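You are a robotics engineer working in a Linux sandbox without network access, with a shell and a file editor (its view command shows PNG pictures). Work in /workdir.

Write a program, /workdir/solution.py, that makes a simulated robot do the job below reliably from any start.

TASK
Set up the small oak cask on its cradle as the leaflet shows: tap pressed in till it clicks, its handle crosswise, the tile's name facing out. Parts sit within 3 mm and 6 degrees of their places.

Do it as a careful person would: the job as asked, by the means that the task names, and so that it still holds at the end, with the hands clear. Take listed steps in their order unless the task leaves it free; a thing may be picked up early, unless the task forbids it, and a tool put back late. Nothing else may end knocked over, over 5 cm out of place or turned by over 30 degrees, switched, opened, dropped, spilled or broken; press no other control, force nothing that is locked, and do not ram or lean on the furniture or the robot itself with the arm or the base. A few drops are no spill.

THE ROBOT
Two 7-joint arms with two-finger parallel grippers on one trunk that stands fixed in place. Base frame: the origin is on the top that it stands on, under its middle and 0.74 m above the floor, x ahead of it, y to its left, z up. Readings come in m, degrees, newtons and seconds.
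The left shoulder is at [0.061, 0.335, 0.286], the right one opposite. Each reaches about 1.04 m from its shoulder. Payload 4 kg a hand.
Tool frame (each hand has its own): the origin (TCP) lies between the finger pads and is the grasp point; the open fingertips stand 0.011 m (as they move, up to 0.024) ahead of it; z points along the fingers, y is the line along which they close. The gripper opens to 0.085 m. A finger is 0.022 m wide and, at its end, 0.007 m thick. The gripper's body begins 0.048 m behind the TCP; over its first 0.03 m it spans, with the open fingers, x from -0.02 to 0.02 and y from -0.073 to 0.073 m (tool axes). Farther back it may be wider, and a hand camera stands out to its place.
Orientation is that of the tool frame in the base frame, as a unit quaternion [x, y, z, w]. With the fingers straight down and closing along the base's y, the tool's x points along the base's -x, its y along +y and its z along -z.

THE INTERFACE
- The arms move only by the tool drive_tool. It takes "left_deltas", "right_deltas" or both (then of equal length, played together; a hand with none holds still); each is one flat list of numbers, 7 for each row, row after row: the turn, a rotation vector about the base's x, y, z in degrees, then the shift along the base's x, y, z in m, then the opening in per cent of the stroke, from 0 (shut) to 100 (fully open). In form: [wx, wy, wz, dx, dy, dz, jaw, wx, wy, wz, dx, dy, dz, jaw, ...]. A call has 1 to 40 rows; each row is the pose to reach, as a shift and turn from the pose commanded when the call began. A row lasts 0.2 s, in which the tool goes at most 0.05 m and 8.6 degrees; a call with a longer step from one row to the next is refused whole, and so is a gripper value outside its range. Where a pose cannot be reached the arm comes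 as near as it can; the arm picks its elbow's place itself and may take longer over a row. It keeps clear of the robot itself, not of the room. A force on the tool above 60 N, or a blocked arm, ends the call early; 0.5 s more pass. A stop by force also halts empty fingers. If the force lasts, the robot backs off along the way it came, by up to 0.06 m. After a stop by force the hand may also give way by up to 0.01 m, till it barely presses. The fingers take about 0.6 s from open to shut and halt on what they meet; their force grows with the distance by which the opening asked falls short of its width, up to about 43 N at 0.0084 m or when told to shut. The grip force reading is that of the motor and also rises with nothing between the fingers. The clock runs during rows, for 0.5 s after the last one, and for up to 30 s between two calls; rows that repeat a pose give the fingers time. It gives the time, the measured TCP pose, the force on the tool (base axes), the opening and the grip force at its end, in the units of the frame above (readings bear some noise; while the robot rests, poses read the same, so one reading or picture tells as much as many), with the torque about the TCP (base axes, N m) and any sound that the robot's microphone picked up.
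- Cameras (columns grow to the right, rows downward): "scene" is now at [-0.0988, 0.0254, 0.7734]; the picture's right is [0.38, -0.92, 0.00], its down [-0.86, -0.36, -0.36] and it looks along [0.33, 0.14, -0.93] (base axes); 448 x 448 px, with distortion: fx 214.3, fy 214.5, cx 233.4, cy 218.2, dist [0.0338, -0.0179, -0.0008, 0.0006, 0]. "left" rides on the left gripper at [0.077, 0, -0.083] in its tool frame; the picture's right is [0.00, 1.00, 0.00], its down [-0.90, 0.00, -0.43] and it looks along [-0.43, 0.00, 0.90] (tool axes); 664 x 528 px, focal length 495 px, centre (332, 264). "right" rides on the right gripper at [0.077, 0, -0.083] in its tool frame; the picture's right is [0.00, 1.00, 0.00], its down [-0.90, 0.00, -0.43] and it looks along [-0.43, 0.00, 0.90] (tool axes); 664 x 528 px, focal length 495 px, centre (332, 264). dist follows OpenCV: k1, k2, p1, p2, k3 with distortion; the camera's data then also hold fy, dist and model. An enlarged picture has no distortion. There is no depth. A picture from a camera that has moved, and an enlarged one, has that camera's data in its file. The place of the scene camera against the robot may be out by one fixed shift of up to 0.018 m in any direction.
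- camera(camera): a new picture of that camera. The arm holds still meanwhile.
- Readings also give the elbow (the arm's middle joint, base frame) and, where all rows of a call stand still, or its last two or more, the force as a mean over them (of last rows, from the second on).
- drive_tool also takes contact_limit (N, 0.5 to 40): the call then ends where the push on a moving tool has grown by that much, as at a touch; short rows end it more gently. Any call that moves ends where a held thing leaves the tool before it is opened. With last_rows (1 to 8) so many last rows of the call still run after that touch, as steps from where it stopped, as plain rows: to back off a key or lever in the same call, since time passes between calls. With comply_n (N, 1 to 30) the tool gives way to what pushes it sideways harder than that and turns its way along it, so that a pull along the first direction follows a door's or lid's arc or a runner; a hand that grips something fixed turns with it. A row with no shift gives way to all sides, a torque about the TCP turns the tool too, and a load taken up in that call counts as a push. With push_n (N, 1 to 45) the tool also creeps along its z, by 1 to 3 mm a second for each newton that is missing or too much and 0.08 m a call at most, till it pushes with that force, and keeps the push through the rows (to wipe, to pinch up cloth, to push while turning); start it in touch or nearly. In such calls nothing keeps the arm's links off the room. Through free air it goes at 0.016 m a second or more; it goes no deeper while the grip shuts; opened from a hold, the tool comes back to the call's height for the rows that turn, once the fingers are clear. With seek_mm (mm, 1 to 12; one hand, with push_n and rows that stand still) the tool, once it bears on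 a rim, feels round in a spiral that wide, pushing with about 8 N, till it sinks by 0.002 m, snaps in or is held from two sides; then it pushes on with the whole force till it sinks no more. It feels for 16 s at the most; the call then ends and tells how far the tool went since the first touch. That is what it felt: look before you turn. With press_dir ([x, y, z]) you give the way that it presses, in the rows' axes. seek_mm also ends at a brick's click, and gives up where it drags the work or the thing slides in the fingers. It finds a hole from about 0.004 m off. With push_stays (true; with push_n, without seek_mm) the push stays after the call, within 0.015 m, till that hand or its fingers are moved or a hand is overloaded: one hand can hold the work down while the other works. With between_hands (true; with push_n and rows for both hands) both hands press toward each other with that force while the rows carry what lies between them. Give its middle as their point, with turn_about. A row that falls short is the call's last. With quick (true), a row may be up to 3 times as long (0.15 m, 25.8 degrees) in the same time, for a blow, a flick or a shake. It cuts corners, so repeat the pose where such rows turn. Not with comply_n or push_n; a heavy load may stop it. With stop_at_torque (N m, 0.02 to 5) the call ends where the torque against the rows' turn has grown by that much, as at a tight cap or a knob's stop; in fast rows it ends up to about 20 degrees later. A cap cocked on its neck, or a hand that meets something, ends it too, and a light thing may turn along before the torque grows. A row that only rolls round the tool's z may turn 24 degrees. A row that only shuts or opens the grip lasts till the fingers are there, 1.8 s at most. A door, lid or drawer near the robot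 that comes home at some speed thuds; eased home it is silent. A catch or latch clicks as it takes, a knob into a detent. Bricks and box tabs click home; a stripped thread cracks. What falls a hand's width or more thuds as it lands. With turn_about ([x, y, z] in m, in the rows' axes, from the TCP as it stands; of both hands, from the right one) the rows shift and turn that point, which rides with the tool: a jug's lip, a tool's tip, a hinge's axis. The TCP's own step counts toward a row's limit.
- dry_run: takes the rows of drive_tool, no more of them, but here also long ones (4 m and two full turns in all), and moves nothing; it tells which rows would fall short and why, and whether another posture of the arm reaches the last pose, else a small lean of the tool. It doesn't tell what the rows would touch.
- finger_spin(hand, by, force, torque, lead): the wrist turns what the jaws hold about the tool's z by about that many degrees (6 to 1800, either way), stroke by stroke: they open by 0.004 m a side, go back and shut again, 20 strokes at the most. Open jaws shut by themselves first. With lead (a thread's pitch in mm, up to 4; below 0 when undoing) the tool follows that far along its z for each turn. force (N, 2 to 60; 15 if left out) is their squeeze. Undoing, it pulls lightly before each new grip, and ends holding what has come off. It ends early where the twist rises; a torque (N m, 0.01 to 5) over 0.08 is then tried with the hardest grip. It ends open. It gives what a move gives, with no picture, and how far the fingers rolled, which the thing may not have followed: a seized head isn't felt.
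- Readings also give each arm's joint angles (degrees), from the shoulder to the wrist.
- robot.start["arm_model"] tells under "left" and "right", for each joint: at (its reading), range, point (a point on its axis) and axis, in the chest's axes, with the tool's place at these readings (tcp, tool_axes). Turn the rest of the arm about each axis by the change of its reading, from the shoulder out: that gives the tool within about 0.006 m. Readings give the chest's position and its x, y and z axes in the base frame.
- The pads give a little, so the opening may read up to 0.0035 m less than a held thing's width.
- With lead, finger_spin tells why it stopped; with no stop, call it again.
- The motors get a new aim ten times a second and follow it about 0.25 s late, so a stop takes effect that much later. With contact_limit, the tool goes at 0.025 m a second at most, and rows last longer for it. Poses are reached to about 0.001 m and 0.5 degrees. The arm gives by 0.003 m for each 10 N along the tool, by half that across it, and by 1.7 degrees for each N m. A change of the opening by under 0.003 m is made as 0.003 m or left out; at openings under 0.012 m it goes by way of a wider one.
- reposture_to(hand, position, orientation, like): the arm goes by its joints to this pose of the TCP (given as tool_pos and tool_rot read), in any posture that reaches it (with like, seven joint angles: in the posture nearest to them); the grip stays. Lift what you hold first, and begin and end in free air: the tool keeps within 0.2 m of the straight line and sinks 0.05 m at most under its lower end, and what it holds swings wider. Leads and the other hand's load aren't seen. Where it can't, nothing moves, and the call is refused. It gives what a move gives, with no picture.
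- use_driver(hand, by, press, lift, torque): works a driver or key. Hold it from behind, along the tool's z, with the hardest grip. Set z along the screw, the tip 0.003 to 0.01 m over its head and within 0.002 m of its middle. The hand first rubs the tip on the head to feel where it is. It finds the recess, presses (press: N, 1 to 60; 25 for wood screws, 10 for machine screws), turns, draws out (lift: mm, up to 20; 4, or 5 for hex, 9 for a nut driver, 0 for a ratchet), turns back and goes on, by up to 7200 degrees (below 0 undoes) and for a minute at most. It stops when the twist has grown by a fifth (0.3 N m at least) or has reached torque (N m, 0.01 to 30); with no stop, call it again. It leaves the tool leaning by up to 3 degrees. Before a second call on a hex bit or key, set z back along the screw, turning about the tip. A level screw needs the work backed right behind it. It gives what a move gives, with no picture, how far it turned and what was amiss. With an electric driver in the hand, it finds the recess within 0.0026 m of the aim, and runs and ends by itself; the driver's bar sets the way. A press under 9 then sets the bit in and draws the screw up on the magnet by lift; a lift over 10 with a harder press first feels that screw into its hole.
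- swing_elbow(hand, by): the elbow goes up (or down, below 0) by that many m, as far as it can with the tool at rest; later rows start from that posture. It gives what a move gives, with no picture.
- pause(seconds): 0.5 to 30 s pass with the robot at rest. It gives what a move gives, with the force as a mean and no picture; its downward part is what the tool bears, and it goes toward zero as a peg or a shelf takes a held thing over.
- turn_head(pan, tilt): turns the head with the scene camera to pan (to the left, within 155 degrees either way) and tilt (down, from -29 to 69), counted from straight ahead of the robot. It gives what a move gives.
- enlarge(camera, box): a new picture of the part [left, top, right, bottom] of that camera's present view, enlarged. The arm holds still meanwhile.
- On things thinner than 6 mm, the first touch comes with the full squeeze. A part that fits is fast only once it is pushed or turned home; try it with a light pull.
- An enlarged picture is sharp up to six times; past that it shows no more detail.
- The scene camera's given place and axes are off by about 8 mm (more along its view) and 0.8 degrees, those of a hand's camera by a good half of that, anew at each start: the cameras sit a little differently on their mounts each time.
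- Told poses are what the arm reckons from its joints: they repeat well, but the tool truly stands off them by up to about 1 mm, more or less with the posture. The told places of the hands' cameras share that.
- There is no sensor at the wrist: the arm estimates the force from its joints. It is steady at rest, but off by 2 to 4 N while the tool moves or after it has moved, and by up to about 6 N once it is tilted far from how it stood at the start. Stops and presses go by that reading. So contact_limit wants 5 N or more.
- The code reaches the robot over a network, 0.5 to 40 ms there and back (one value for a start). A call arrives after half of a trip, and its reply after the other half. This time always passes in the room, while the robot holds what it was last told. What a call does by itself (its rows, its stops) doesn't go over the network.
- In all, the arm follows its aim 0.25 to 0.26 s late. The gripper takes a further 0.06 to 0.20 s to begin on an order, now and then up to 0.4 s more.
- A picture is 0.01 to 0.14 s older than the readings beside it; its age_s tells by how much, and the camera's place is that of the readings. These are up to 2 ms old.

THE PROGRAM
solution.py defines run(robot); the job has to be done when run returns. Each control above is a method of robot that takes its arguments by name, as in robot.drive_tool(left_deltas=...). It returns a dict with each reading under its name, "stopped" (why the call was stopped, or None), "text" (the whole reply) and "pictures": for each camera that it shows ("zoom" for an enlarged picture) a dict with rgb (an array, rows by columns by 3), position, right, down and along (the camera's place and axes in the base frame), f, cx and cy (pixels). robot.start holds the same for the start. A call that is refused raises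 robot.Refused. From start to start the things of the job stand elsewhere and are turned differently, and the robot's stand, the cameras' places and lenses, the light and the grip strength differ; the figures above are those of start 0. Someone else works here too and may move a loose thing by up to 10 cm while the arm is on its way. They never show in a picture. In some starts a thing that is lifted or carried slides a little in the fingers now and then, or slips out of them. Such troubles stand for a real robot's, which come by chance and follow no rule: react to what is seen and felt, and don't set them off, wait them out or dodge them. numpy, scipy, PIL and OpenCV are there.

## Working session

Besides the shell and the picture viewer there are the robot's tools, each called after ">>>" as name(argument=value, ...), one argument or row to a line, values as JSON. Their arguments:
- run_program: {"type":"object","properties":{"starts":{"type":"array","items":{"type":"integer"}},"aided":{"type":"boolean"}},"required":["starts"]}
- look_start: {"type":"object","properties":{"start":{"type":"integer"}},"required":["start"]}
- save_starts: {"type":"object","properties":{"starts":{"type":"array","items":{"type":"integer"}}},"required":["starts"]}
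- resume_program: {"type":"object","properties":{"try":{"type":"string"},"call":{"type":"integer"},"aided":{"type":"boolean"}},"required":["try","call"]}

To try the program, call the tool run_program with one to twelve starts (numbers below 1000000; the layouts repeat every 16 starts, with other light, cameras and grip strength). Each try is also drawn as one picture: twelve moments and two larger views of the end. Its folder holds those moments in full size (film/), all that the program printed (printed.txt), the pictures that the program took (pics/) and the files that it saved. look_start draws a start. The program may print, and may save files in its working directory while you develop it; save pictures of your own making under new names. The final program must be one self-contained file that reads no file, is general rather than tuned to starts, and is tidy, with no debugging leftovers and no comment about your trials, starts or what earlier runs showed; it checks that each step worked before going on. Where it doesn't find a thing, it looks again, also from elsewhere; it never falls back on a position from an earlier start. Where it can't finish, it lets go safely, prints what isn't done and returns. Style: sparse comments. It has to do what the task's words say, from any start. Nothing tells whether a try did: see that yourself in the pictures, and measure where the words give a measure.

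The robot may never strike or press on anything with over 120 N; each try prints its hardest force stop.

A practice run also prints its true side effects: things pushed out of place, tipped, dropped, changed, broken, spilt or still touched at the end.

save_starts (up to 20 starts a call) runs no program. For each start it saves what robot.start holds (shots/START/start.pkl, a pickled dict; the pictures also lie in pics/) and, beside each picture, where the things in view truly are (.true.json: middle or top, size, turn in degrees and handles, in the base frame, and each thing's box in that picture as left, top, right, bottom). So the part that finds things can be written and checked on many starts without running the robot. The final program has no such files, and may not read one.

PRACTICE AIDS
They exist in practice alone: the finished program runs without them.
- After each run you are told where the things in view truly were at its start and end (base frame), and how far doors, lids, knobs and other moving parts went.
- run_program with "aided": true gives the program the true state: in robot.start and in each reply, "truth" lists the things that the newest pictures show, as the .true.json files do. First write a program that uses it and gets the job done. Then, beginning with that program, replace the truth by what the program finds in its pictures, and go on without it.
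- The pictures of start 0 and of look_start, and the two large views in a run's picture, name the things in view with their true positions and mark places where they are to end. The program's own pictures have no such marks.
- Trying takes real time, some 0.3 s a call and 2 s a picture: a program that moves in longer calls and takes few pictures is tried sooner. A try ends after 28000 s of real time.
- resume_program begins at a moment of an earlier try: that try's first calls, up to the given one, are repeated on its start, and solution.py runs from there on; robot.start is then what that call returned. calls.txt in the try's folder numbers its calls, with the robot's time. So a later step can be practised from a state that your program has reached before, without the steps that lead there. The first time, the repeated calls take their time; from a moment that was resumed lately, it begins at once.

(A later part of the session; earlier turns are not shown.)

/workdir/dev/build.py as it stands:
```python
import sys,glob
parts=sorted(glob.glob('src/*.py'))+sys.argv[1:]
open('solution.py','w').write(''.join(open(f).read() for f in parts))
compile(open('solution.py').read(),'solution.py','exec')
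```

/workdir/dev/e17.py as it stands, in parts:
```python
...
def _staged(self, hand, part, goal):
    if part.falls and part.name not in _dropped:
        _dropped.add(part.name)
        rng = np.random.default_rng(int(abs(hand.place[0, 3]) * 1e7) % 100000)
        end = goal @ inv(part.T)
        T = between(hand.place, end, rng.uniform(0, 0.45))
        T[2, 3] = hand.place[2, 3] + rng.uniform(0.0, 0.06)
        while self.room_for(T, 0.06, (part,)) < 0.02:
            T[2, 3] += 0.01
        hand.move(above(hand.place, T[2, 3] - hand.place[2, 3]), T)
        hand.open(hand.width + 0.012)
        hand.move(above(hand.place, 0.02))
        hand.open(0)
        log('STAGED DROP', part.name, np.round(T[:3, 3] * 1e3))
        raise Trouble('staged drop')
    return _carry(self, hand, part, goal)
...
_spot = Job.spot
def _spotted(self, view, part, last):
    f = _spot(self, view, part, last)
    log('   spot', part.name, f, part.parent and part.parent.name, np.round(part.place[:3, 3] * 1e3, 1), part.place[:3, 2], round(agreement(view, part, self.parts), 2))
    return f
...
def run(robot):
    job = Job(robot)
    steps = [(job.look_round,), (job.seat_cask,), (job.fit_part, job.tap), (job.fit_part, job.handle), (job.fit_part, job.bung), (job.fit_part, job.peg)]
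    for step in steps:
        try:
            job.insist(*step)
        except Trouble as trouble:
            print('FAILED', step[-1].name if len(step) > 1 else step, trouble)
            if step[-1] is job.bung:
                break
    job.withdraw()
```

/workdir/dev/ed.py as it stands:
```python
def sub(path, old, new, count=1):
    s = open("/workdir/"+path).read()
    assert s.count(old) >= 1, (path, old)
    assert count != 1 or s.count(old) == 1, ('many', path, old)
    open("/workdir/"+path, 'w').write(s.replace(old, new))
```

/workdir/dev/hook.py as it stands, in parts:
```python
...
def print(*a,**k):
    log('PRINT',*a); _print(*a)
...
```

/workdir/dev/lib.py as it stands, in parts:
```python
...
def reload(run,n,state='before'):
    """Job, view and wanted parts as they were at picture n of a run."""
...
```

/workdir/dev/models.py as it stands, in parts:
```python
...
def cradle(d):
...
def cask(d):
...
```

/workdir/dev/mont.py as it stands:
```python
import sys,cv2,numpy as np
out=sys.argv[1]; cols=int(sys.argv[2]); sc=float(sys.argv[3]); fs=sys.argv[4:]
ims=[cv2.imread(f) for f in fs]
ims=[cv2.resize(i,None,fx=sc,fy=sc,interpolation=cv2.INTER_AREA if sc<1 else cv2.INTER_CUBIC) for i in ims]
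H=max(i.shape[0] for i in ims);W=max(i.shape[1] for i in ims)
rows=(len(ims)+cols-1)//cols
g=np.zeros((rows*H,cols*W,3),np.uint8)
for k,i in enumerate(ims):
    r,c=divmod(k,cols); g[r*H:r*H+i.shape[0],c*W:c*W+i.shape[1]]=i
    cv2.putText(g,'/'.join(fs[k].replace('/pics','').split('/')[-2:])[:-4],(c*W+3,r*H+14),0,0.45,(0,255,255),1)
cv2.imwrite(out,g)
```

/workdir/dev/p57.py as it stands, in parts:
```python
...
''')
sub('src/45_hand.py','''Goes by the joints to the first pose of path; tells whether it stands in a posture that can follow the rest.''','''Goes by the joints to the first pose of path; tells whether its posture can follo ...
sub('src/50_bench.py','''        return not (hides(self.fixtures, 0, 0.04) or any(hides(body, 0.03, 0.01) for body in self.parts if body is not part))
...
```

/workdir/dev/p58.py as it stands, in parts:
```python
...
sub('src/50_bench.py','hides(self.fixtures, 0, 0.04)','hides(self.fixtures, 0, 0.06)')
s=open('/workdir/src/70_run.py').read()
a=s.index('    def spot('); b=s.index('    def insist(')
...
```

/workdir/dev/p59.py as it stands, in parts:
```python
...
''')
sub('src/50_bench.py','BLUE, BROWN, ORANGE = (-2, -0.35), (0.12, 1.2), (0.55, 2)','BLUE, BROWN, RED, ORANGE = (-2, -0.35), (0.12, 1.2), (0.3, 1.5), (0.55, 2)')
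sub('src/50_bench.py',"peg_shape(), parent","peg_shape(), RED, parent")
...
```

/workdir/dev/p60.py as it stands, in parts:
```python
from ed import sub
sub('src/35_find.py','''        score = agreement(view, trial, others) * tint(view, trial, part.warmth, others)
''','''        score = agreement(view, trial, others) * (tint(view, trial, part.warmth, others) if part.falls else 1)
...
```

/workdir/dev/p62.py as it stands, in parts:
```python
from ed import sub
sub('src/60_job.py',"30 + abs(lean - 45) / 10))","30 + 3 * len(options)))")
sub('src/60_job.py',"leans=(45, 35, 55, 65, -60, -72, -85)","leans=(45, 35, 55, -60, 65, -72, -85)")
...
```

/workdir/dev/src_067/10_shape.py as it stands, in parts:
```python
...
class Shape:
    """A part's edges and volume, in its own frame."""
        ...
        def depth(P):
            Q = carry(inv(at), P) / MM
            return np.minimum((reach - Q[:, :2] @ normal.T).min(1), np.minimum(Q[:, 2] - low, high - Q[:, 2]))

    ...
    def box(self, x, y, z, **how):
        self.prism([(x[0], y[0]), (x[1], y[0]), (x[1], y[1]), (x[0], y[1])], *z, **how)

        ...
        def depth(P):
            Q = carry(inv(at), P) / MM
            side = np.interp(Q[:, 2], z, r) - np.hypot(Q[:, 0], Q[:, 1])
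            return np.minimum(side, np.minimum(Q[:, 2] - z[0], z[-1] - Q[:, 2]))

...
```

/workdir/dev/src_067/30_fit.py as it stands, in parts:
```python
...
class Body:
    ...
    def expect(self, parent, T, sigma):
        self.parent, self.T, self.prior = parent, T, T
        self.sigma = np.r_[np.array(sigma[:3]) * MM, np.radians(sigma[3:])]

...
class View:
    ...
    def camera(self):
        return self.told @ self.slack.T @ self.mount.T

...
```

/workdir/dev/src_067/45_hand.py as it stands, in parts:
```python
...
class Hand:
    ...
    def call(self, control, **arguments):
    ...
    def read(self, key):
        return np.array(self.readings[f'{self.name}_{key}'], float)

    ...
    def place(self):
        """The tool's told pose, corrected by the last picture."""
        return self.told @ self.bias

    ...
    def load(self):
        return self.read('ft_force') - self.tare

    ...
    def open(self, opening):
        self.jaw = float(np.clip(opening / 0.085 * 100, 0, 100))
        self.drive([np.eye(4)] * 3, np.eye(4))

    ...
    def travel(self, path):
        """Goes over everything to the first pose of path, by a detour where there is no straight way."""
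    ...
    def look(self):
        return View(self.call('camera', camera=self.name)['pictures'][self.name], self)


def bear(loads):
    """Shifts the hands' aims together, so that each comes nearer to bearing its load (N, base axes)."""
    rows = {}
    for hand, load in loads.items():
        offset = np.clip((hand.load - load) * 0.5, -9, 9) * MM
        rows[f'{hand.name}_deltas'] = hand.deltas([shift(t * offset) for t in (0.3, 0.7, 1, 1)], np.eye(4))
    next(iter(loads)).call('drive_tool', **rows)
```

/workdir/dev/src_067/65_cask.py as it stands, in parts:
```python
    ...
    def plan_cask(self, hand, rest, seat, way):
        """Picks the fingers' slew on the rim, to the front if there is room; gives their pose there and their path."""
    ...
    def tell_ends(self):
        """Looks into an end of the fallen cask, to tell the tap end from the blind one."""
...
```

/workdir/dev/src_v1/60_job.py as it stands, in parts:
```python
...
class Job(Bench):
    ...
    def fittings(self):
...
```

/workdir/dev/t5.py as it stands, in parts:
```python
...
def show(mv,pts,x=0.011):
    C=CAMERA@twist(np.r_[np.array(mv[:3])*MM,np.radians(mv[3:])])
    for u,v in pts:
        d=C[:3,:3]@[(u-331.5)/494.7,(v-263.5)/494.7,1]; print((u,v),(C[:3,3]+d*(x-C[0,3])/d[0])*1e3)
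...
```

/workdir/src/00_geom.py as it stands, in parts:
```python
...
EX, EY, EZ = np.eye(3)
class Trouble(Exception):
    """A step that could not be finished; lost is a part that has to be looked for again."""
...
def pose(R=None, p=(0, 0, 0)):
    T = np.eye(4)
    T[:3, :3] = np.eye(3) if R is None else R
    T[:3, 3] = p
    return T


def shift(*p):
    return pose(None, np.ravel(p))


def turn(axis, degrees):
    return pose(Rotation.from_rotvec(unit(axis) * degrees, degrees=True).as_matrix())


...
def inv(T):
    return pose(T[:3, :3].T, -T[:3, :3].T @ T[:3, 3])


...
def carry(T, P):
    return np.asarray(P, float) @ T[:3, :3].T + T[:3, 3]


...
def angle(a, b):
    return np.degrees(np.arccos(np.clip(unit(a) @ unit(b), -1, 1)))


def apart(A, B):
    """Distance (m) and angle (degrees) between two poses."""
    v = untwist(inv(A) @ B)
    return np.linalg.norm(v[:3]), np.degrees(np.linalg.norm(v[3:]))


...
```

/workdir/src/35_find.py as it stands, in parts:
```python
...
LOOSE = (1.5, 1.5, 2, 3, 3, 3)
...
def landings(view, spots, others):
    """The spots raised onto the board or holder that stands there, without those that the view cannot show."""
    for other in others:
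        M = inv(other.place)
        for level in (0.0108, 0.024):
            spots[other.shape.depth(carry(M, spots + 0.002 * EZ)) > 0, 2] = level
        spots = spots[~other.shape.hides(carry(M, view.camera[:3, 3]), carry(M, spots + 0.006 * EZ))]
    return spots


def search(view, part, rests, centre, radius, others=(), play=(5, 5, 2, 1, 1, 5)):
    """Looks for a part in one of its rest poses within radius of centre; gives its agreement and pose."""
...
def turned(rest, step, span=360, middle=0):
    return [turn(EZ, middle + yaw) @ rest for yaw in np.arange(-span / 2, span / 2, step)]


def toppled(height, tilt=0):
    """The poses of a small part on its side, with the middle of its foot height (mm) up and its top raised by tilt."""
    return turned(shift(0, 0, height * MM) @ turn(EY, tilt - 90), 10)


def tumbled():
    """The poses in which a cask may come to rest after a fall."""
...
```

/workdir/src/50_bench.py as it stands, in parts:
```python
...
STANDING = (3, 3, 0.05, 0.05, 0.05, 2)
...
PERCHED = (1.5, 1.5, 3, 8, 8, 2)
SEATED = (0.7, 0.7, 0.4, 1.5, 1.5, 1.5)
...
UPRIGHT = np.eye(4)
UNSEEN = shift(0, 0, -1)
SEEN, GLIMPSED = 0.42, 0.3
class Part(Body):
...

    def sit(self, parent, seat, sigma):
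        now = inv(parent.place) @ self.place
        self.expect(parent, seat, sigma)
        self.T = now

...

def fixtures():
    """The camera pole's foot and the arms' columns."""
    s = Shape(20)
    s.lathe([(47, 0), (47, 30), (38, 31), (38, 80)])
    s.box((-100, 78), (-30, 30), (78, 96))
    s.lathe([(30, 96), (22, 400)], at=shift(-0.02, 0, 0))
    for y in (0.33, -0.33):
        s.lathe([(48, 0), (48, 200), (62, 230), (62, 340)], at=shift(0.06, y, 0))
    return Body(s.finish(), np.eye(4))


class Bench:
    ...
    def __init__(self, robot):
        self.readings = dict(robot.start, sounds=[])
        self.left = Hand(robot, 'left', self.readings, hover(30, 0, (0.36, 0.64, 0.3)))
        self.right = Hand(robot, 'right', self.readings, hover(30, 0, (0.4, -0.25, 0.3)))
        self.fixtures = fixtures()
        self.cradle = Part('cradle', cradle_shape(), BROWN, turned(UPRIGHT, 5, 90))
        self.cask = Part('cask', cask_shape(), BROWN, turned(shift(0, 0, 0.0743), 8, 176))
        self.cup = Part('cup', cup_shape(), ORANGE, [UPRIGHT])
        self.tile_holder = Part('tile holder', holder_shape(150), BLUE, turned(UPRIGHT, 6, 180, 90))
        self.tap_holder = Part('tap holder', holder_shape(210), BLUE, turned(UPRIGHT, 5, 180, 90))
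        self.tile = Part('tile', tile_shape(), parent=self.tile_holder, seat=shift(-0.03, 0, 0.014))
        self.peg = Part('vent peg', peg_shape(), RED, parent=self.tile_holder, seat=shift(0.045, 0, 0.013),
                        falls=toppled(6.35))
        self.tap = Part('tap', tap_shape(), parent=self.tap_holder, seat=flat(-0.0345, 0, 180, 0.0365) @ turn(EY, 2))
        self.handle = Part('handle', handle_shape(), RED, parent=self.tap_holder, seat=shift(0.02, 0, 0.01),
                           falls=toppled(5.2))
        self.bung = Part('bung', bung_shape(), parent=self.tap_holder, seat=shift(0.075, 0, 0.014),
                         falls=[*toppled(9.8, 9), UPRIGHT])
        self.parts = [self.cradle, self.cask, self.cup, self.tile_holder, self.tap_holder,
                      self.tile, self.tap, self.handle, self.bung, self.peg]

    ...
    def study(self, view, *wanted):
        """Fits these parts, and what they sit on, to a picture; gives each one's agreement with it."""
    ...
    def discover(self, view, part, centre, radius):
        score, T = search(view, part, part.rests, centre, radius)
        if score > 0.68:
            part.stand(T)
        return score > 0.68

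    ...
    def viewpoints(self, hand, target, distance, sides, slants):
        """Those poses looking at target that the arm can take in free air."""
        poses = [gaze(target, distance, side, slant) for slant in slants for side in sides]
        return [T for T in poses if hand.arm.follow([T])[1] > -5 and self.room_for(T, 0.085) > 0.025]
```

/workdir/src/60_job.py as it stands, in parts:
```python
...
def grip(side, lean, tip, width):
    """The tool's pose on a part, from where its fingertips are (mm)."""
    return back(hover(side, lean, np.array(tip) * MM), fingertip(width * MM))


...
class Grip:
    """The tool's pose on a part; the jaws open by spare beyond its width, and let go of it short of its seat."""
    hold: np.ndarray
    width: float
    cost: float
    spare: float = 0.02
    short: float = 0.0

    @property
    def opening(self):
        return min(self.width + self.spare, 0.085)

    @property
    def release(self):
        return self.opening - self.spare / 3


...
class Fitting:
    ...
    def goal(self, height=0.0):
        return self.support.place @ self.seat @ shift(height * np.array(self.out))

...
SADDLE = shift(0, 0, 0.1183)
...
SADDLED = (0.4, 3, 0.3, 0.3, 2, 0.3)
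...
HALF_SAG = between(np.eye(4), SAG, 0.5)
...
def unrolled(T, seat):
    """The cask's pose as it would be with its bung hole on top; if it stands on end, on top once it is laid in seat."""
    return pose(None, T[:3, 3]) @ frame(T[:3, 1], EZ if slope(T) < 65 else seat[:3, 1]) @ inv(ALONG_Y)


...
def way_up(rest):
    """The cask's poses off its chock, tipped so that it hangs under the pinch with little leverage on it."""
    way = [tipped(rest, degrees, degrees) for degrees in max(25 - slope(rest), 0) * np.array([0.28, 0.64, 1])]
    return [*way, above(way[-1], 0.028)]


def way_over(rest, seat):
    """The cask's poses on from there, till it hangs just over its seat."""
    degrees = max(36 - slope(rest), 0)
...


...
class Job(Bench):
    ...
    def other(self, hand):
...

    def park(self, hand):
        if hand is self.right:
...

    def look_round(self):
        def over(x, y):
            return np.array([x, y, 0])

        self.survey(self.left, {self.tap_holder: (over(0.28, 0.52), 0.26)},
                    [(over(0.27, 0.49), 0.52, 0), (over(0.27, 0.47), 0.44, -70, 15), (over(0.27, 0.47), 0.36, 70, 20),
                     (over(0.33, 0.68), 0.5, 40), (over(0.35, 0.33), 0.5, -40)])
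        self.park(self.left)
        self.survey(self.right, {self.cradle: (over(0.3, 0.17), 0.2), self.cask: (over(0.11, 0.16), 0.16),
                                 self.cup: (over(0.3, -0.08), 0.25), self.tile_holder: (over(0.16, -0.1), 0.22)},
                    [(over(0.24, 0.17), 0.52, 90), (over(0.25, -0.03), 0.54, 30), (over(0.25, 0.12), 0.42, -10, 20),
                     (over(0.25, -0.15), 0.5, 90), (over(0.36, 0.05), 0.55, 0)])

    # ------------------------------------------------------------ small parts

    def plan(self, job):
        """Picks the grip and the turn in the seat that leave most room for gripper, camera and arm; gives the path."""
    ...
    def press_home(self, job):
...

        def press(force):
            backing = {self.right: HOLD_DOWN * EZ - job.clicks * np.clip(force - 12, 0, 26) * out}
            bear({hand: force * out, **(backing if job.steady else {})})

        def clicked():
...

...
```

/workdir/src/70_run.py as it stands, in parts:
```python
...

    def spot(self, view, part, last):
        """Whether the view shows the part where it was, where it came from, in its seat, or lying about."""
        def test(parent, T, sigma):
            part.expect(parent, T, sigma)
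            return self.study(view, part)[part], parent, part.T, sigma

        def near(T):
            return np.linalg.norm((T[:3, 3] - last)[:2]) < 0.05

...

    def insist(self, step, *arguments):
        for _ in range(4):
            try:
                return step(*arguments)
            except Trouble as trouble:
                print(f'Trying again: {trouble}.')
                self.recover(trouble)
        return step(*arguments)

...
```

```bash
cd /workdir && sed -n '/== hold_down/,/== press_home tap/p' runs/068_start218/log.txt | cut -c1-170 | head -42; grep -n "force on the tool passed" -r runs/0[56]*/log.txt | cut -c1-330; sed -n 70,76p runs/068_start218/calls.txt | cut -c1-400
```

```text
== hold_down  43
  44 drive r [293.8  -5.5 161.9] F [1.0, 3.6, -1.8] [2.1, 2.5, 3.5] w 63.6 g 0.2 J [  6  69  -2 111 -68  95  92]   
  45 drive r [293.5  -6.2 289.4] F [1.0, 3.7, -1.8] [1.2, 0.9, 2.9] w 63.6 g 0.1 J [  6  50  -4 118 -70  99  80]   
  46 repos r [284.9  83.8 289.9] F [1.1, 3.7, -1.7] [0.3, -0.4, -0.3] w 63.6 g 0.0 J [  59   17    2   90   -7   65 -145]   
  47 drive r [284.8  84.  246.6] F [1.0, 3.7, -1.7] [-2.7, -0.9, 0.2] w 63.6 g 0.0 J [  59   20    2   95   -7   58 -145]   
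48 see r slack [ 0.02 -0.09  0.1  -0.01  0.04  0.02]
      cradle 1.00 moved [ 0.63  0.41  0.   -0.   -0.01  0.36] 
      cask 0.91 moved [0.81 1.   0.59 0.11 0.07 0.32] seat [-0.21 -0.39  0.05 -0.2   0.26  0.09]
  49 drive r [284.8  95.1 195.9] F [1.0, 3.7, -1.7] [-1.4, -0.5, 1.2] w 63.6 g 0.0 J [  58   24    0   98   -7   50 -145]   
  50 drive r [285.3  95.5 188.4] F [1.0, 3.6, -1.7] [-1.3, 0.2, 8.3] w 64.1 g 1.7 J [  58   25    0   99   -7   48 -144]   
  51 drive r [286.   96.9 187.8] F [1.1, 3.6, -1.7] [-1.2, -4.9, 20.7] w 66.4 g 10.0 J [  58   25   -1   99   -8   48 -143]   
  52 drive r [285.8  96.7 187.9] F [1.1, 3.7, -1.7] [-4.7, -2.2, 36.3] w 66.4 g 17.8 J [  58   24   -1  100   -8   47 -143]   
  53 drive r [285.1  96.8 187.1] F [1.0, 3.6, -1.7] [-5.6, -2.4, 42.6] w 68.0 g 19.9 J [  58   24    0  100   -7   46 -143]   
  54 drive r [284.8  96.9 186.9] F [1.0, 3.7, -1.7] [-2.9, -1.5, 44.3] w 68.3 g 23.4 J [  58   24    0  101   -7   46 -144]   
== set_in tap 54
  55 drive l [285.4 295.3 104.3] F [-0.2, 3.0, -1.5] [-2.7, -1.4, 44.2] w 24.1 g 46.7 J [-54  34 -23 136 146 -41 -27]   
56 see l slack [ 0.02 -0.25 -0.8   0.09  0.01 -0.  ]
      cradle 0.78 moved [ 0.24  0.63 -0.01 -0.   -0.   -0.09] 
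      cask 0.85 moved [ 0.31  1.51 -0.16  0.26 -0.39 -0.16] seat [-0.14  0.48 -0.12  0.06 -0.13  0.03]
      tap 0.69 moved [ 0.94 -0.04  0.6  -0.29 -0.59 -0.04] inhand [ 1.52 -0.05 16.98]
  57 drive l [286.6 275.1 104.2] F [-0.2, 2.6, -0.9] [-2.7, -1.3, 44.3] w 24.1 g 46.3 J [-52  33 -26 139 143 -37 -27]   
58 see l slack [ 0.02 -0.28 -1.01  0.09  0.03 -0.01]
      cradle 0.79 moved [ 0.49  0.34 -0.01 -0.   -0.    0.01] 
      cask 0.86 moved [ 0.46 -0.17 -0.09 -0.14  0.13 -0.04] seat [-0.17 -0.04 -0.2  -0.08  0.   -0.02]
      tap 0.68 moved [ 0.3   0.18 -0.06 -0.36 -0.18  0.08] inhand [ 1.43  0.03 17.1 ]
  59 drive l [285.9 269.8 103.7] F [-2.3, 3.6, -1.8] [-2.6, -1.4, 44.3] w 24.1 g 47.0 J [-52  33 -26 139 142 -36 -27]   
  60 drive l [286.5 260.7 104. ] F [-1.2, 3.9, -1.7] [-2.7, -1.3, 44.3] w 24.1 g 46.9 J [-51  34 -27 140 140 -35 -27]   
  61 drive l [286.9 251.2 103.9] F [-3.1, 9.2, 0.4] [-2.6, -1.2, 44.1] w 24.1 g 46.8 J [-49  33 -28 141 138 -33 -27]   
  62 drive l [285.9 249.1 103.9] F [-0.2, 2.7, -0.5] [-2.6, -1.3, 44.3] w 37.5 g 0.1 J [-50  34 -29 141 138 -32 -26]   
  63 drive l [285.9 274.9 134.3] F [0.3, 3.3, -1.0] [-2.6, -1.3, 44.2] w 37.5 g 0.0 J [-54  27 -26 138 145 -44 -30]   
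64 see l slack [-0.01 -0.21 -0.72  0.03  0.01 -0.  ]
      cradle 0.79 moved [ 0.    0.43 -0.01 -0.01 -0.   -0.05] 
      cask 0.78 moved [-0.01  0.47  0.08 -0.1   0.04  0.04] seat [-0.18 -0.02 -0.11 -0.16  0.05  0.07]
      tap 0.83 moved [-0.4  -0.49 -1.69 -1.38 -0.36  0.14] seat [-1.6   0.18 -1.28 -1.38  0.02  0.03]
== hold_down  64
== press_home tap 64
== hold_down  84
  85 drive r [ 400.3 -250.4  300.3] F [1.0, 2.2, -1.7] [1.1, 1.6, -0.3] w 64.4 g 0.1 J [ 13   7   0 101   0  72  18]   stops so far: 1, the hardest at 60 N
  86 repos r [290.   77.1 289.8] F [1.1, 2.2, -1.7] [0.3, -0.4, 0.5] w 64.4 g 0.0 J [  57   17    1   90   -7   65 -144]   stops so far: 1, the hardest at 60 N
  87 drive r [290.   77.1 247.4] F [1.1, 2.2, -1.7] [0.2, -0.3, 0.6] w 64.4 g 0.0 J [  57   19    1   95   -7   58 -144]   stops so far: 1, the hardest at 60 N
88 see r slack [-0.01  0.07 -0.06 -0.03  0.06  0.04]
      cradle 0.95 moved [-0.2  -0.51 -0.   -0.   -0.01  0.15] 
runs/068_start218/log.txt:105:  71 drive l [288.1 269.8 102.3] [286.6  96.  189.9] F [-2.1, 5.4, -1.1] [-1.6, -2.6, 8.3] w 0.0 g 36.6 J [-52  33 -27 140 142 -34 -28] STOP stopped in row 4 (right hand): the force on the tool passed its limit at 60 N (the readings are from after the stop); the commanded pose is now the me  stops s
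70 159.2 s drive_tool
71 160.7 s drive_tool
72 161.7 s drive_tool
73 163.5 s drive_tool
74 164.9 s drive_tool
75 166.8 s drive_tool
76 168.1 s drive_tool
```

```bash
cd /workdir && grep -c "held thing left" runs/0[4-6]*/log.txt | grep -v ":0" ; grep -B3 "held thing left" runs/0[4-6]*/log.txt | grep -v "^--" | cut -c6-190 | awk 'NR%4==0' | head -40
```

```text
runs/051_start182/log.txt:1
runs/058_start193/log.txt:1
runs/058_start195/log.txt:1
runs/058_start198/log.txt:2
runs/058_start200/log.txt:1
runs/058_start201/log.txt:2
runs/059_start200/log.txt:1
runs/063_start212/log.txt:1
runs/063_start213/log.txt:1
runs/066_start227/log.txt:1
runs/067_start229/log.txt:1
runs/067_start234/log.txt:1
runs/067_start236/log.txt:1
runs/067_start237/log.txt:1
runs/068_start218/log.txt:2
051_start182/log.txt:  68 drive r [107.3 111.1 258.2] F [2.8, -1.0, 0.2] [-0.4, 2.1, -2.3] w 0.0 g 40.4 J [ 36  26 -10 130 -85  62  50] STOP stopped in row 5 (right hand): the held thin
058_start193/log.txt:  68 drive r [341.6 135.4 244.2] F [1.9, 0.3, -1.5] [3.5, -3.4, 1.6] w 0.0 g 32.0 J [ 29  46   5  98 -78  84  44] STOP stopped in row 26 (right hand): the held thin
058_start195/log.txt:  177 drive r [335.4 138.8 189.9] F [-1.5, -0.2, 0.0] [0.7, -2.0, 5.5] w 63.1 g 4.7 J [  58   32    2   85   -7   55 -143] STOP stopped in row 4 (right hand): the h
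058_start198/log.txt:  94 drive r [284.3  93.7 187.8] F [-3.3, -0.5, -0.7] [1.2, -1.3, 4.4] w 64.1 g 1.3 J [  60   24    1  100   -7   47 -144] STOP stopped in row 4 (right hand): the h
058_start200/log.txt-== carry_cask  68
058_start201/log.txt-  209 drive r [285.  103.5 188.3] F [-3.5, -0.8, 0.0] [0.0, 0.8, 4.0] w 63.9 g 1.7 J [  58   25    0   99   -8   47 -144]   
058_start201/log.txt:  213 drive r [284.3 103.2 188.1] F [-3.3, -0.6, 0.0] [-0.6, -2.3, 3.8] w 63.9 g 1.7 J [  59   24    0  100   -8   46 -144] STOP stopped in row 4 (right hand): the 
059_start200/log.txt:  91 drive l [ 65.9  80.3 190.1] F [1.7, 0.1, -3.6] [-2.0, -1.1, 2.3] w 0.0 g 40.8 J [ 23  76 -70  97   8  91  17] STOP stopped in row 9 (left hand): the held thing
063_start212/log.txt:  94 drive r [284.5 144.4 189.4] F [-0.8, 0.5, -1.9] [1.3, 2.1, 0.1] w 64.0 g 1.3 J [  62   29    0   91   -6   51 -148] STOP stopped in row 4 (right hand): the hel
063_start213/log.txt:  68 drive r [119.8 122.8 277.2] F [0.8, 1.9, -0.2] [-1.6, 2.3, 0.9] w 0.0 g 40.8 J [ 34  24 -13 127 -84  60  40] STOP stopped in row 5 (right hand): the held thing
066_start227/log.txt:  76 drive r [179.3  96.3 206.1] F [-0.4, 0.2, 0.3] [-0.4, 0.6, 2.1] w 0.0 g 46.1 J [ 33  42   1 124 -81  76  66] STOP stopped in row 17 (right hand): the held thin
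067_start229/log.txt:  191 drive r [184.2 -36.  140.8] F [1.1, -0.3, -0.6] [0.9, -1.0, -0.9] w 0.0 g 43.5 J [ 64  16  -3 124   1  40  33] STOP stopped in row 4 (right hand): the held th
067_start234/log.txt:  193 drive r [123.1 -96.9  79.4] F [0.7, -1.7, 1.4] [-0.5, -1.3, -0.1] w 0.0 g 33.7 J [ 73  26  -3 129   4  40   1] STOP stopped in row 7 (right hand): the held th
067_start236/log.txt:  93 drive r [284.9  95.4 189.2] F [-0.4, -0.6, 1.2] [0.2, -1.1, 4.7] w 64.0 g 2.2 J [  59   24    0  101   -7   46 -144] STOP stopped in row 4 (right hand): the he
067_start237/log.txt:  67 drive r [ 86.2 104.6 205.1] F [0.6, 0.9, 0.2] [0.3, -2.1, 0.0] w 0.0 g 38.2 J [ 36  41 -11 139 -99  66  81] STOP stopped in row 17 (right hand): the held thing
068_start218/log.txt:  72 drive l [288.9 269.3 102.2] [285.9  97.1 191.1] F [0.1, 3.3, 0.3] [0.1, -0.4, 0.3] w 0.0 g 37.9 J [-51  33 -27 140 142 -34 -28] STOP stopped in row 2 (right ha
```

```bash
cd /workdir && python3 - <<'E'
import json,glob
seen={}
for f in glob.glob('shots/*/pics/*.true.json')+glob.glob('shots/*/*.true.json'):
    d=json.load(open(f)); d=d if isinstance(d,list) else d.get('things',d)
    for t in d:
        seen.setdefault(t['name'],t)
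for k,t in seen.items(): print(k,{a:b for a,b in t.items() if a not in('name','box')})
E
python3 dev/mont.py dev/m.png 3 0.9 $(ls runs/068_start219/v*.jpg | tail -2) $(grep -B4 "spot handle True" runs/068_start220/log.txt | grep see | awk '{printf "runs/068_start220/v%03d.jpg\n",$1}' | sort -u | tail -1)
```

```text
cask cradle {'centre': [0.356, 0.202, 0.042], 'size': [0.255, 0.162, 0.083], 'yaw': 90.0, 'tilt': 0, 'foot_top_z': [0.0, 0.083]}
name tile {'centre': [0.201, -0.064, 0.034], 'size': [0.056, 0.008, 0.04], 'yaw': 73.0, 'tilt': 0, 'foot_top_z': [0.014, 0.054]}
drip cup {'centre': [0.34, -0.105, 0.015], 'size': [0.054, 0.054, 0.03], 'yaw': 111.0, 'tilt': 0, 'foot_top_z': [0.0, 0.03]}
small oak cask {'centre': [0.164, 0.154, 0.074], 'size': [0.124, 0.124, 0.16], 'yaw': -173.0, 'tilt': 90, 'foot_top_z': [0.012, 0.136]}
tap handle {'centre': [0.196, 0.491, 0.032], 'size': [0.01, 0.038, 0.044], 'yaw': 96.0, 'tilt': 0, 'foot_top_z': [0.01, 0.054]}
cask bung {'centre': [0.19, 0.546, 0.031], 'size': [0.027, 0.027, 0.034], 'yaw': 96.0, 'tilt': 0, 'foot_top_z': [0.014, 0.048]}
vent peg {'centre': [0.223, 0.008, 0.033], 'size': [0.013, 0.013, 0.039], 'yaw': 73.0, 'tilt': 0, 'foot_top_z': [0.013, 0.052]}
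wooden tap {'centre': [0.204, 0.409, 0.028], 'size': [0.024, 0.04, 0.081], 'yaw': -174.0, 'tilt': 88, 'foot_top_z': [0.006, 0.049]}
tap holder {'centre': [0.198, 0.472, 0.012], 'size': [0.21, 0.07, 0.024], 'yaw': 96.0, 'tilt': 0, 'foot_top_z': [0.0, 0.024]}
tile holder {'centre': [0.21, -0.035, 0.012], 'size': [0.15, 0.07, 0.024], 'yaw': 73.0, 'tilt': 0, 'foot_top_z': [0.0, 0.024]}
cask chock {'centre': [0.164, 0.154, 0.02], 'size': [0.14, 0.112, 0.039], 'yaw': 97.0, 'tilt': 0, 'foot_top_z': [0.0, 0.039]}
porch pitcher {'centre': [-0.145, 0.787, 0.075], 'size': [0.156, 0.116, 0.15], 'yaw': 140.0, 'tilt': 0, 'foot_top_z': [0.0, 0.15]}
```

View /workdir/dev/m.png

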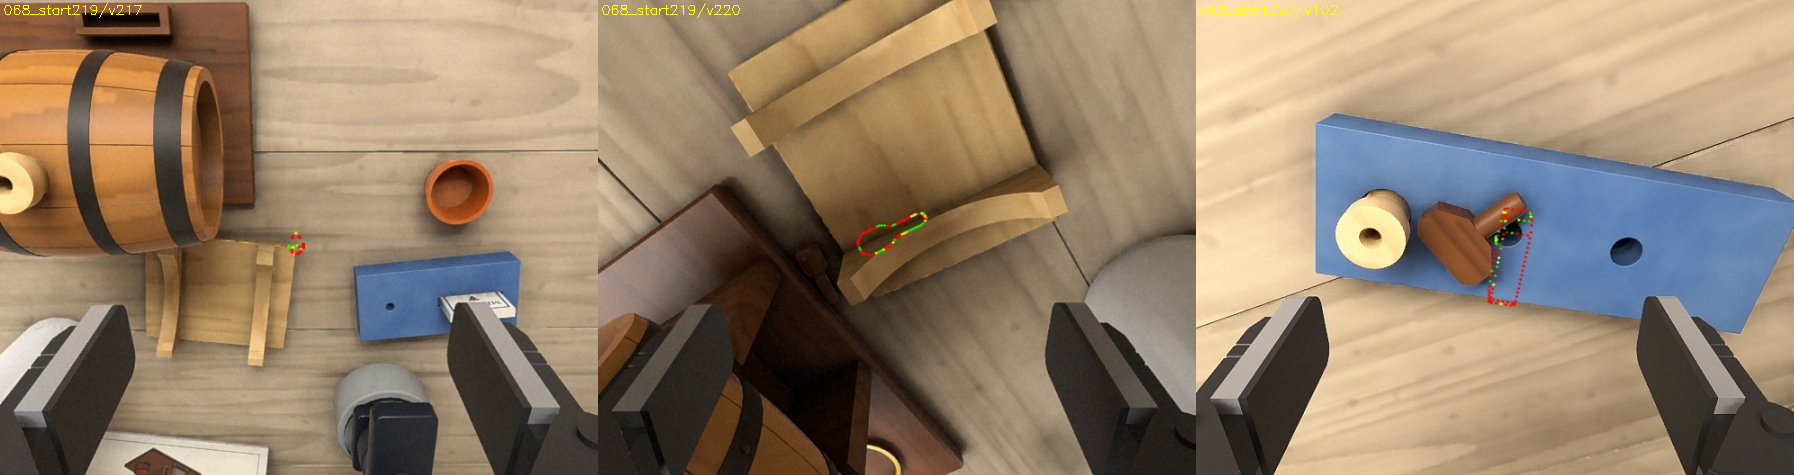

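```bash
cd /workdir && cat > dev/p63.py <<'E'
from ed import sub
s=open('/workdir/src/70_run.py').read()
a=s.index('    def spot('); b=s.index('    def insist(')
new='''    def likely_places(self, part, last):
        """Where a lost part may be, each as parent, pose and play: where it was, where it came from, in its seat."""
        def near(T):
            return np.linalg.norm((T[:3, 3] - last)[:2]) < 0.05

        job = self.fittings.get(part)
        places = [(part.parent, part.T, LOOSE if part.parent or part is self.cask else STANDING)]
        if job and job.source is not None and near(job.source):
            places.append((None, job.source, PERCHED))
        if job and near(job.goal()):
            places.append((job.support, job.seat, LOOSE))
        if part is self.cask:
            places.append((self.cradle, SADDLE, LOOSE))
        return places

    def spot(self, view, part, places, last):
        """Whether the view shows the part in one of these places, or lying about."""
        def test(parent, T, play):
            part.expect(parent, T, play)
            return 0 if part.gone else self.study(view, part)[part], parent, part.T, play

        results = [test(*place) for place in places]
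        if part.falls:
            others = [body for body in (self.fixtures, *self.parts) if body is not part]
            score, T = search(view, part, part.falls, last, 0.25, others, STANDING)
            results += [(score, None, T, STANDING)] if score > 0.75 else []
        elif max(map(itemgetter(0), results)) < 0.8:
            if part is self.cask:
                score, T = search(view, part, tumbled(), last, 0.2)
                results += [test(None, T, LOOSE)] if score else []
            elif part.rests and self.discover(view, part, last, 0.16):
                results.append(test(None, part.T, STANDING))
        score, *place = max(results, key=itemgetter(0))
        found = score > (SEEN if place[0] and not part.rests else 0.65)
        part.expect(*(place if found else places[0]))
        return found

    def look_closer(self, view, part):
        """Another view of a small part, which little tells from the grain of the wood at a distance."""
        hand, middle = view.hand, carry(part.place, 0.02 * EZ)
        sight = view.camera[:3, 3] - middle
        sides = np.degrees(np.arctan2(sight[1], sight[0])) + np.array([0, 40, -40, 90, -90])
        for distance in (0.19, 0.24, 0.3):
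            for viewpoint in self.viewpoints(hand, middle, distance, sides, (max(angle(sight, EZ), 25), 15))[:1]:
                hand.travel([viewpoint])
                return hand.look()
        return view

    def find_again(self, part):
        """Looks from several sides for a part, and for what it sits on."""
        last = part.place[:3, 3] * [1, 1, 0]
        places = {link: self.likely_places(link, last) for link in part.chain}
        hand = self.left if last[1] > 0.3 else self.right
        if not any(thing.parent is hand for thing in self.parts):
            hand.open(0.085)
        for viewpoint in self.viewpoints(hand, last, 0.42, (0, 70, -70), (0, 20) if part.rests else (20, 35, 0)):
            hand.travel([viewpoint])
            view = hand.look()
            if all(self.spot(view, link, places[link], last) for link in places):
                if not part.falls or self.spot(self.look_closer(view, part), part, places[part], last):
                    return self.park(hand)
        raise Trouble(f'lost the {part.name}')

    def recover(self, trouble):
        """Takes the hands out of the way, and looks for whatever has been moved or dropped."""
        lost = {trouble.lost}
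        for part, job in self.fittings.items():
            if part.held and job.hand.width < job.grip.width / 2:
                part.expect(None, UNSEEN @ part.place, LOOSE)
                lost.add(part)
        if apart(self.cask.T, SADDLE)[0] > 0.006 and self.cask.parent is self.cradle:
            lost.add(self.cask)
        self.park(self.left)
        self.park(self.right)
        for part in filter(lost.__contains__, self.parts):
            self.find_again(part)
        if self.cask in lost and not self.cask.parent:
            self.tell_ends()

'''
open('/workdir/src/70_run.py','w').write(s[:a]+new+s[b:])
sub('src/50_bench.py','''    def sit(self''','''    @property
    def gone(self):
        return self.place[2, 3] < UNSEEN[2, 3] / 2

    def sit(self''')
sub('src/35_find.py','''    """The spots raised onto the board or holder that stands there, without those that the view cannot show."""
''','''    """The spots, raised where a holder stands there, and without those that the view cannot show."""
''')
sub('src/35_find.py','''        for level in (0.0108, 0.024):
            spots[other.shape.depth(carry(M, spots + 0.002 * EZ)) > 0, 2] = level
''','''        spots[other.shape.depth(carry(M, spots + 0.02 * EZ)) > 0, 2] = 0.024
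''')
sub('src/50_bench.py',"falls=toppled(6.35))","falls=[*toppled(6.35), UPRIGHT])")
sub('src/50_bench.py',"falls=toppled(5.2))","falls=toppled(5.2) + turned(UPRIGHT, 12, 180))")
sub('src/50_bench.py','''def fixtures():
    """The camera pole's foot and the arms' columns."""
    s = Shape(20)
''','''def fixtures(cask=UNSEEN):
    """The camera pole's foot, the arms' columns, and the chock on which the cask is found."""
    s = Shape(20)
    s.box((-56, 56), (-70, 70), (0, 35), at=cask @ shift(0, 0, -0.0743))
''')
sub('src/60_job.py','''                     (over(0.25, -0.15), 0.5, 90), (over(0.36, 0.05), 0.55, 0)])
''','''                     (over(0.25, -0.15), 0.5, 90), (over(0.36, 0.05), 0.55, 0)])
        self.fixtures = fixtures(self.cask.T)
''')
sub('src/45_hand.py','''    """Shifts the hands' aims together, so that each comes nearer to bearing its load (N, base axes)."""
''','''    """Shifts the hands' aims together, each toward bearing its load (N, base axes); tells whether that went well."""
''')
sub('src/45_hand.py',"    next(iter(loads)).call('drive_tool', **rows)","    return not next(iter(loads)).call('drive_tool', **rows)['stopped']")
sub('src/60_job.py',"            bear({hand: force * out,","            return bear({hand: force * out,")
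sub('src/60_job.py','''            press(force)
            if clicked() or apart''','''            if not press(force) or clicked() or apart''')
E
PYTHONPATH=dev python3 dev/p63.py && cat > dev/t67.py <<'E'
exec(open('dev/lib.py').read())
# does the chock change any plan of the ordinary flow?
import copy
for d in sorted(glob.glob('runs/06[367]_*'))[:34]:
    run=d[5:]; ss=sorted(int(f[-7:-4]) for f in glob.glob(d+'/s[0-9]*.pkl'))
    out=[]
    for chock in (0,1):
        j,v,w=reload(run,ss[0],'after'); r=[]
        if chock: j.fixtures=fixtures(j.cask.T)
        for p in (j.tile,j.cup,'cask',j.tap,j.handle,j.bung,j.peg):
            if p=='cask':
                seat=j.cradle.T@SADDLE; rest=unrolled(j.cask.place,seat)
                way=[T@inv(HALF_SAG) for T in (*way_up(rest),*way_over(rest,seat),seat)]
                pl=j.plan_cask(j.right,rest,seat,way); r.append(pl and round(float(np.sum(pl[1])),4))
                j.cask.expect(j.cradle,SADDLE,SADDLED); continue
            job=j.fittings[p]
            try: path=j.plan(job); r.append(([k for k,g in enumerate(job.grips) if g is job.grip][0],len(job.grips)))
            except Trouble: r.append(None)
            p.expect(job.support,job.seat,SEATED)
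        out.append(r)
    print(run,out[0],'SAME' if out[0]==out[1] else out[1])
E
python3 dev/t67.py
```

```text
063_start204 [(6, 10), (6, 36), 21.5413, (0, 27), (0, 41), (0, 67), (15, 67)] SAME
063_start205 [(2, 10), (6, 36), 20.254, (0, 27), (6, 41), (0, 67), (10, 67)] SAME
063_start206 [(2, 10), (6, 36), 18.2832, (6, 27), (2, 41), (52, 67), (15, 67)] SAME
063_start207 [(0, 10), (6, 36), 17.8863, (5, 27), (0, 41), (0, 67), (45, 67)] SAME
063_start208 [(2, 10), (8, 36), 18.8661, (11, 27), (33, 41), (52, 67), (15, 67)] SAME
063_start209 [(2, 10), (6, 36), 20.0832, (0, 27), (0, 41), (0, 67), (0, 67)] SAME
063_start210 [(5, 10), (9, 36), 16.7059, (0, 27), (0, 41), (0, 67), (40, 67)] SAME
063_start211 [(0, 10), (6, 36), 21.2011, (5, 27), (2, 41), (57, 67), (5, 67)] SAME
063_start212 [(2, 10), (6, 36), 19.5483, (5, 27), (0, 41), (0, 67), (0, 67)] SAME
063_start213 [(5, 10), (6, 36), 20.0976, (6, 27), (4, 41), (47, 67), (0, 67)] SAME
063_start214 [(2, 10), (6, 36), 20.364, (1, 27), (6, 41), (0, 67), (0, 67)] SAME
063_start215 [(0, 10), (6, 36), 17.9325, (8, 27), (33, 41), (52, 67), (5, 67)] SAME
066_start216 [(4, 10), (6, 36), 21.5105, (10, 27), (5, 41), (47, 67), (7, 67)] SAME
066_start217 [(2, 10), (6, 36), 19.2057, (1, 27), (0, 41), (25, 67), (45, 67)] SAME
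066_start218 [(4, 10), (6, 36), 18.8254, (7, 27), (9, 41), (47, 67), (57, 67)] SAME
066_start219 [(0, 10), (30, 36), 21.1437, (5, 27), (0, 41), (0, 67), (10, 67)] SAME
066_start220 [(6, 10), (30, 36), 21.4978, (1, 27), (0, 41), (0, 67), (35, 67)] SAME
066_start221 [(2, 10), (6, 36), 20.1742, (1, 27), (6, 41), (0, 67), (10, 67)] SAME
066_start222 [(2, 10), (6, 36), 18.2665, (6, 27), (2, 41), (52, 67), (15, 67)] SAME
066_start223 [(0, 10), (6, 36), 17.8938, (5, 27), (0, 41), (0, 67), (45, 67)] SAME
066_start224 [(2, 10), (8, 36), 17.6799, (11, 27), (33, 41), (52, 67), (15, 67)] SAME
066_start225 [(2, 10), (6, 36), 20.0744, (0, 27), (0, 41), (0, 67), (0, 67)] SAME
066_start226 [(0, 10), (6, 36), 16.6951, (0, 27), (0, 41), (0, 67), (40, 67)] SAME
066_start227 [(0, 10), (6, 36), 21.211, (5, 27), (2, 41), (57, 67), (5, 67)] SAME
067_start228 [(2, 10), (6, 36), 19.58, (5, 27), (0, 41), (0, 67), (0, 67)] SAME
067_start229 [(0, 10), (6, 36), 20.0788, (6, 27), (4, 41), (47, 67), (0, 67)] SAME
067_start230 [(2, 10), (6, 36), 20.4067, (0, 27), (6, 41), (0, 67), (30, 67)] SAME
067_start231 [(0, 10), (6, 36), 17.9182, (8, 27), (33, 41), (52, 67), (5, 67)] SAME
067_start232 [(4, 10), (6, 36), 21.4993, (10, 27), (5, 41), (47, 67), (7, 67)] SAME
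067_start233 [(2, 10), (6, 36), 19.2129, (1, 27), (0, 41), (25, 67), (45, 67)] SAME
067_start234 [(4, 10), (6, 36), 18.8605, (7, 27), (9, 41), (47, 67), (57, 67)] SAME
067_start235 [(0, 10), (6, 36), 21.0899, (5, 27), (4, 41), (0, 67), (10, 67)] SAME
067_start236 [(2, 10), (6, 36), 21.548, (0, 27), (0, 41), (0, 67), (0, 67)] SAME
067_start237 [(2, 10), (6, 36), 20.2263, (1, 27), (6, 41), (0, 67), (10, 67)] SAME
```

```bash
cd /workdir && python3 - <<'E'
s=open('dev/e17.py').read()
s=s.replace("""        while self.room_for""","""        a = rng.uniform(0, 6.3)
        T = pose((turn([np.cos(a), np.sin(a), 0], rng.uniform(5, 25)) @ T)[:3, :3], T[:3, 3])
        while self.room_for""").replace("rng.uniform(0, 0.45)","rng.uniform(0, 0.45) ** 1.3")
s=s.replace("def _spotted(self, view, part, last):\n    f = _spot(self, view, part, last)","def _spotted(self, view, part, *a):\n    f = _spot(self, view, part, *a)")
s=s.replace("(job.seat_cask,)","(job.read_tile,), (job.fit_part, job.tile), (job.fit_part, job.cup), (job.seat_cask,)")
open('dev/e17.py','w').write(s)
E
python3 dev/build.py dev/hook.py dev/e17.py
```

```text
(no output)
```

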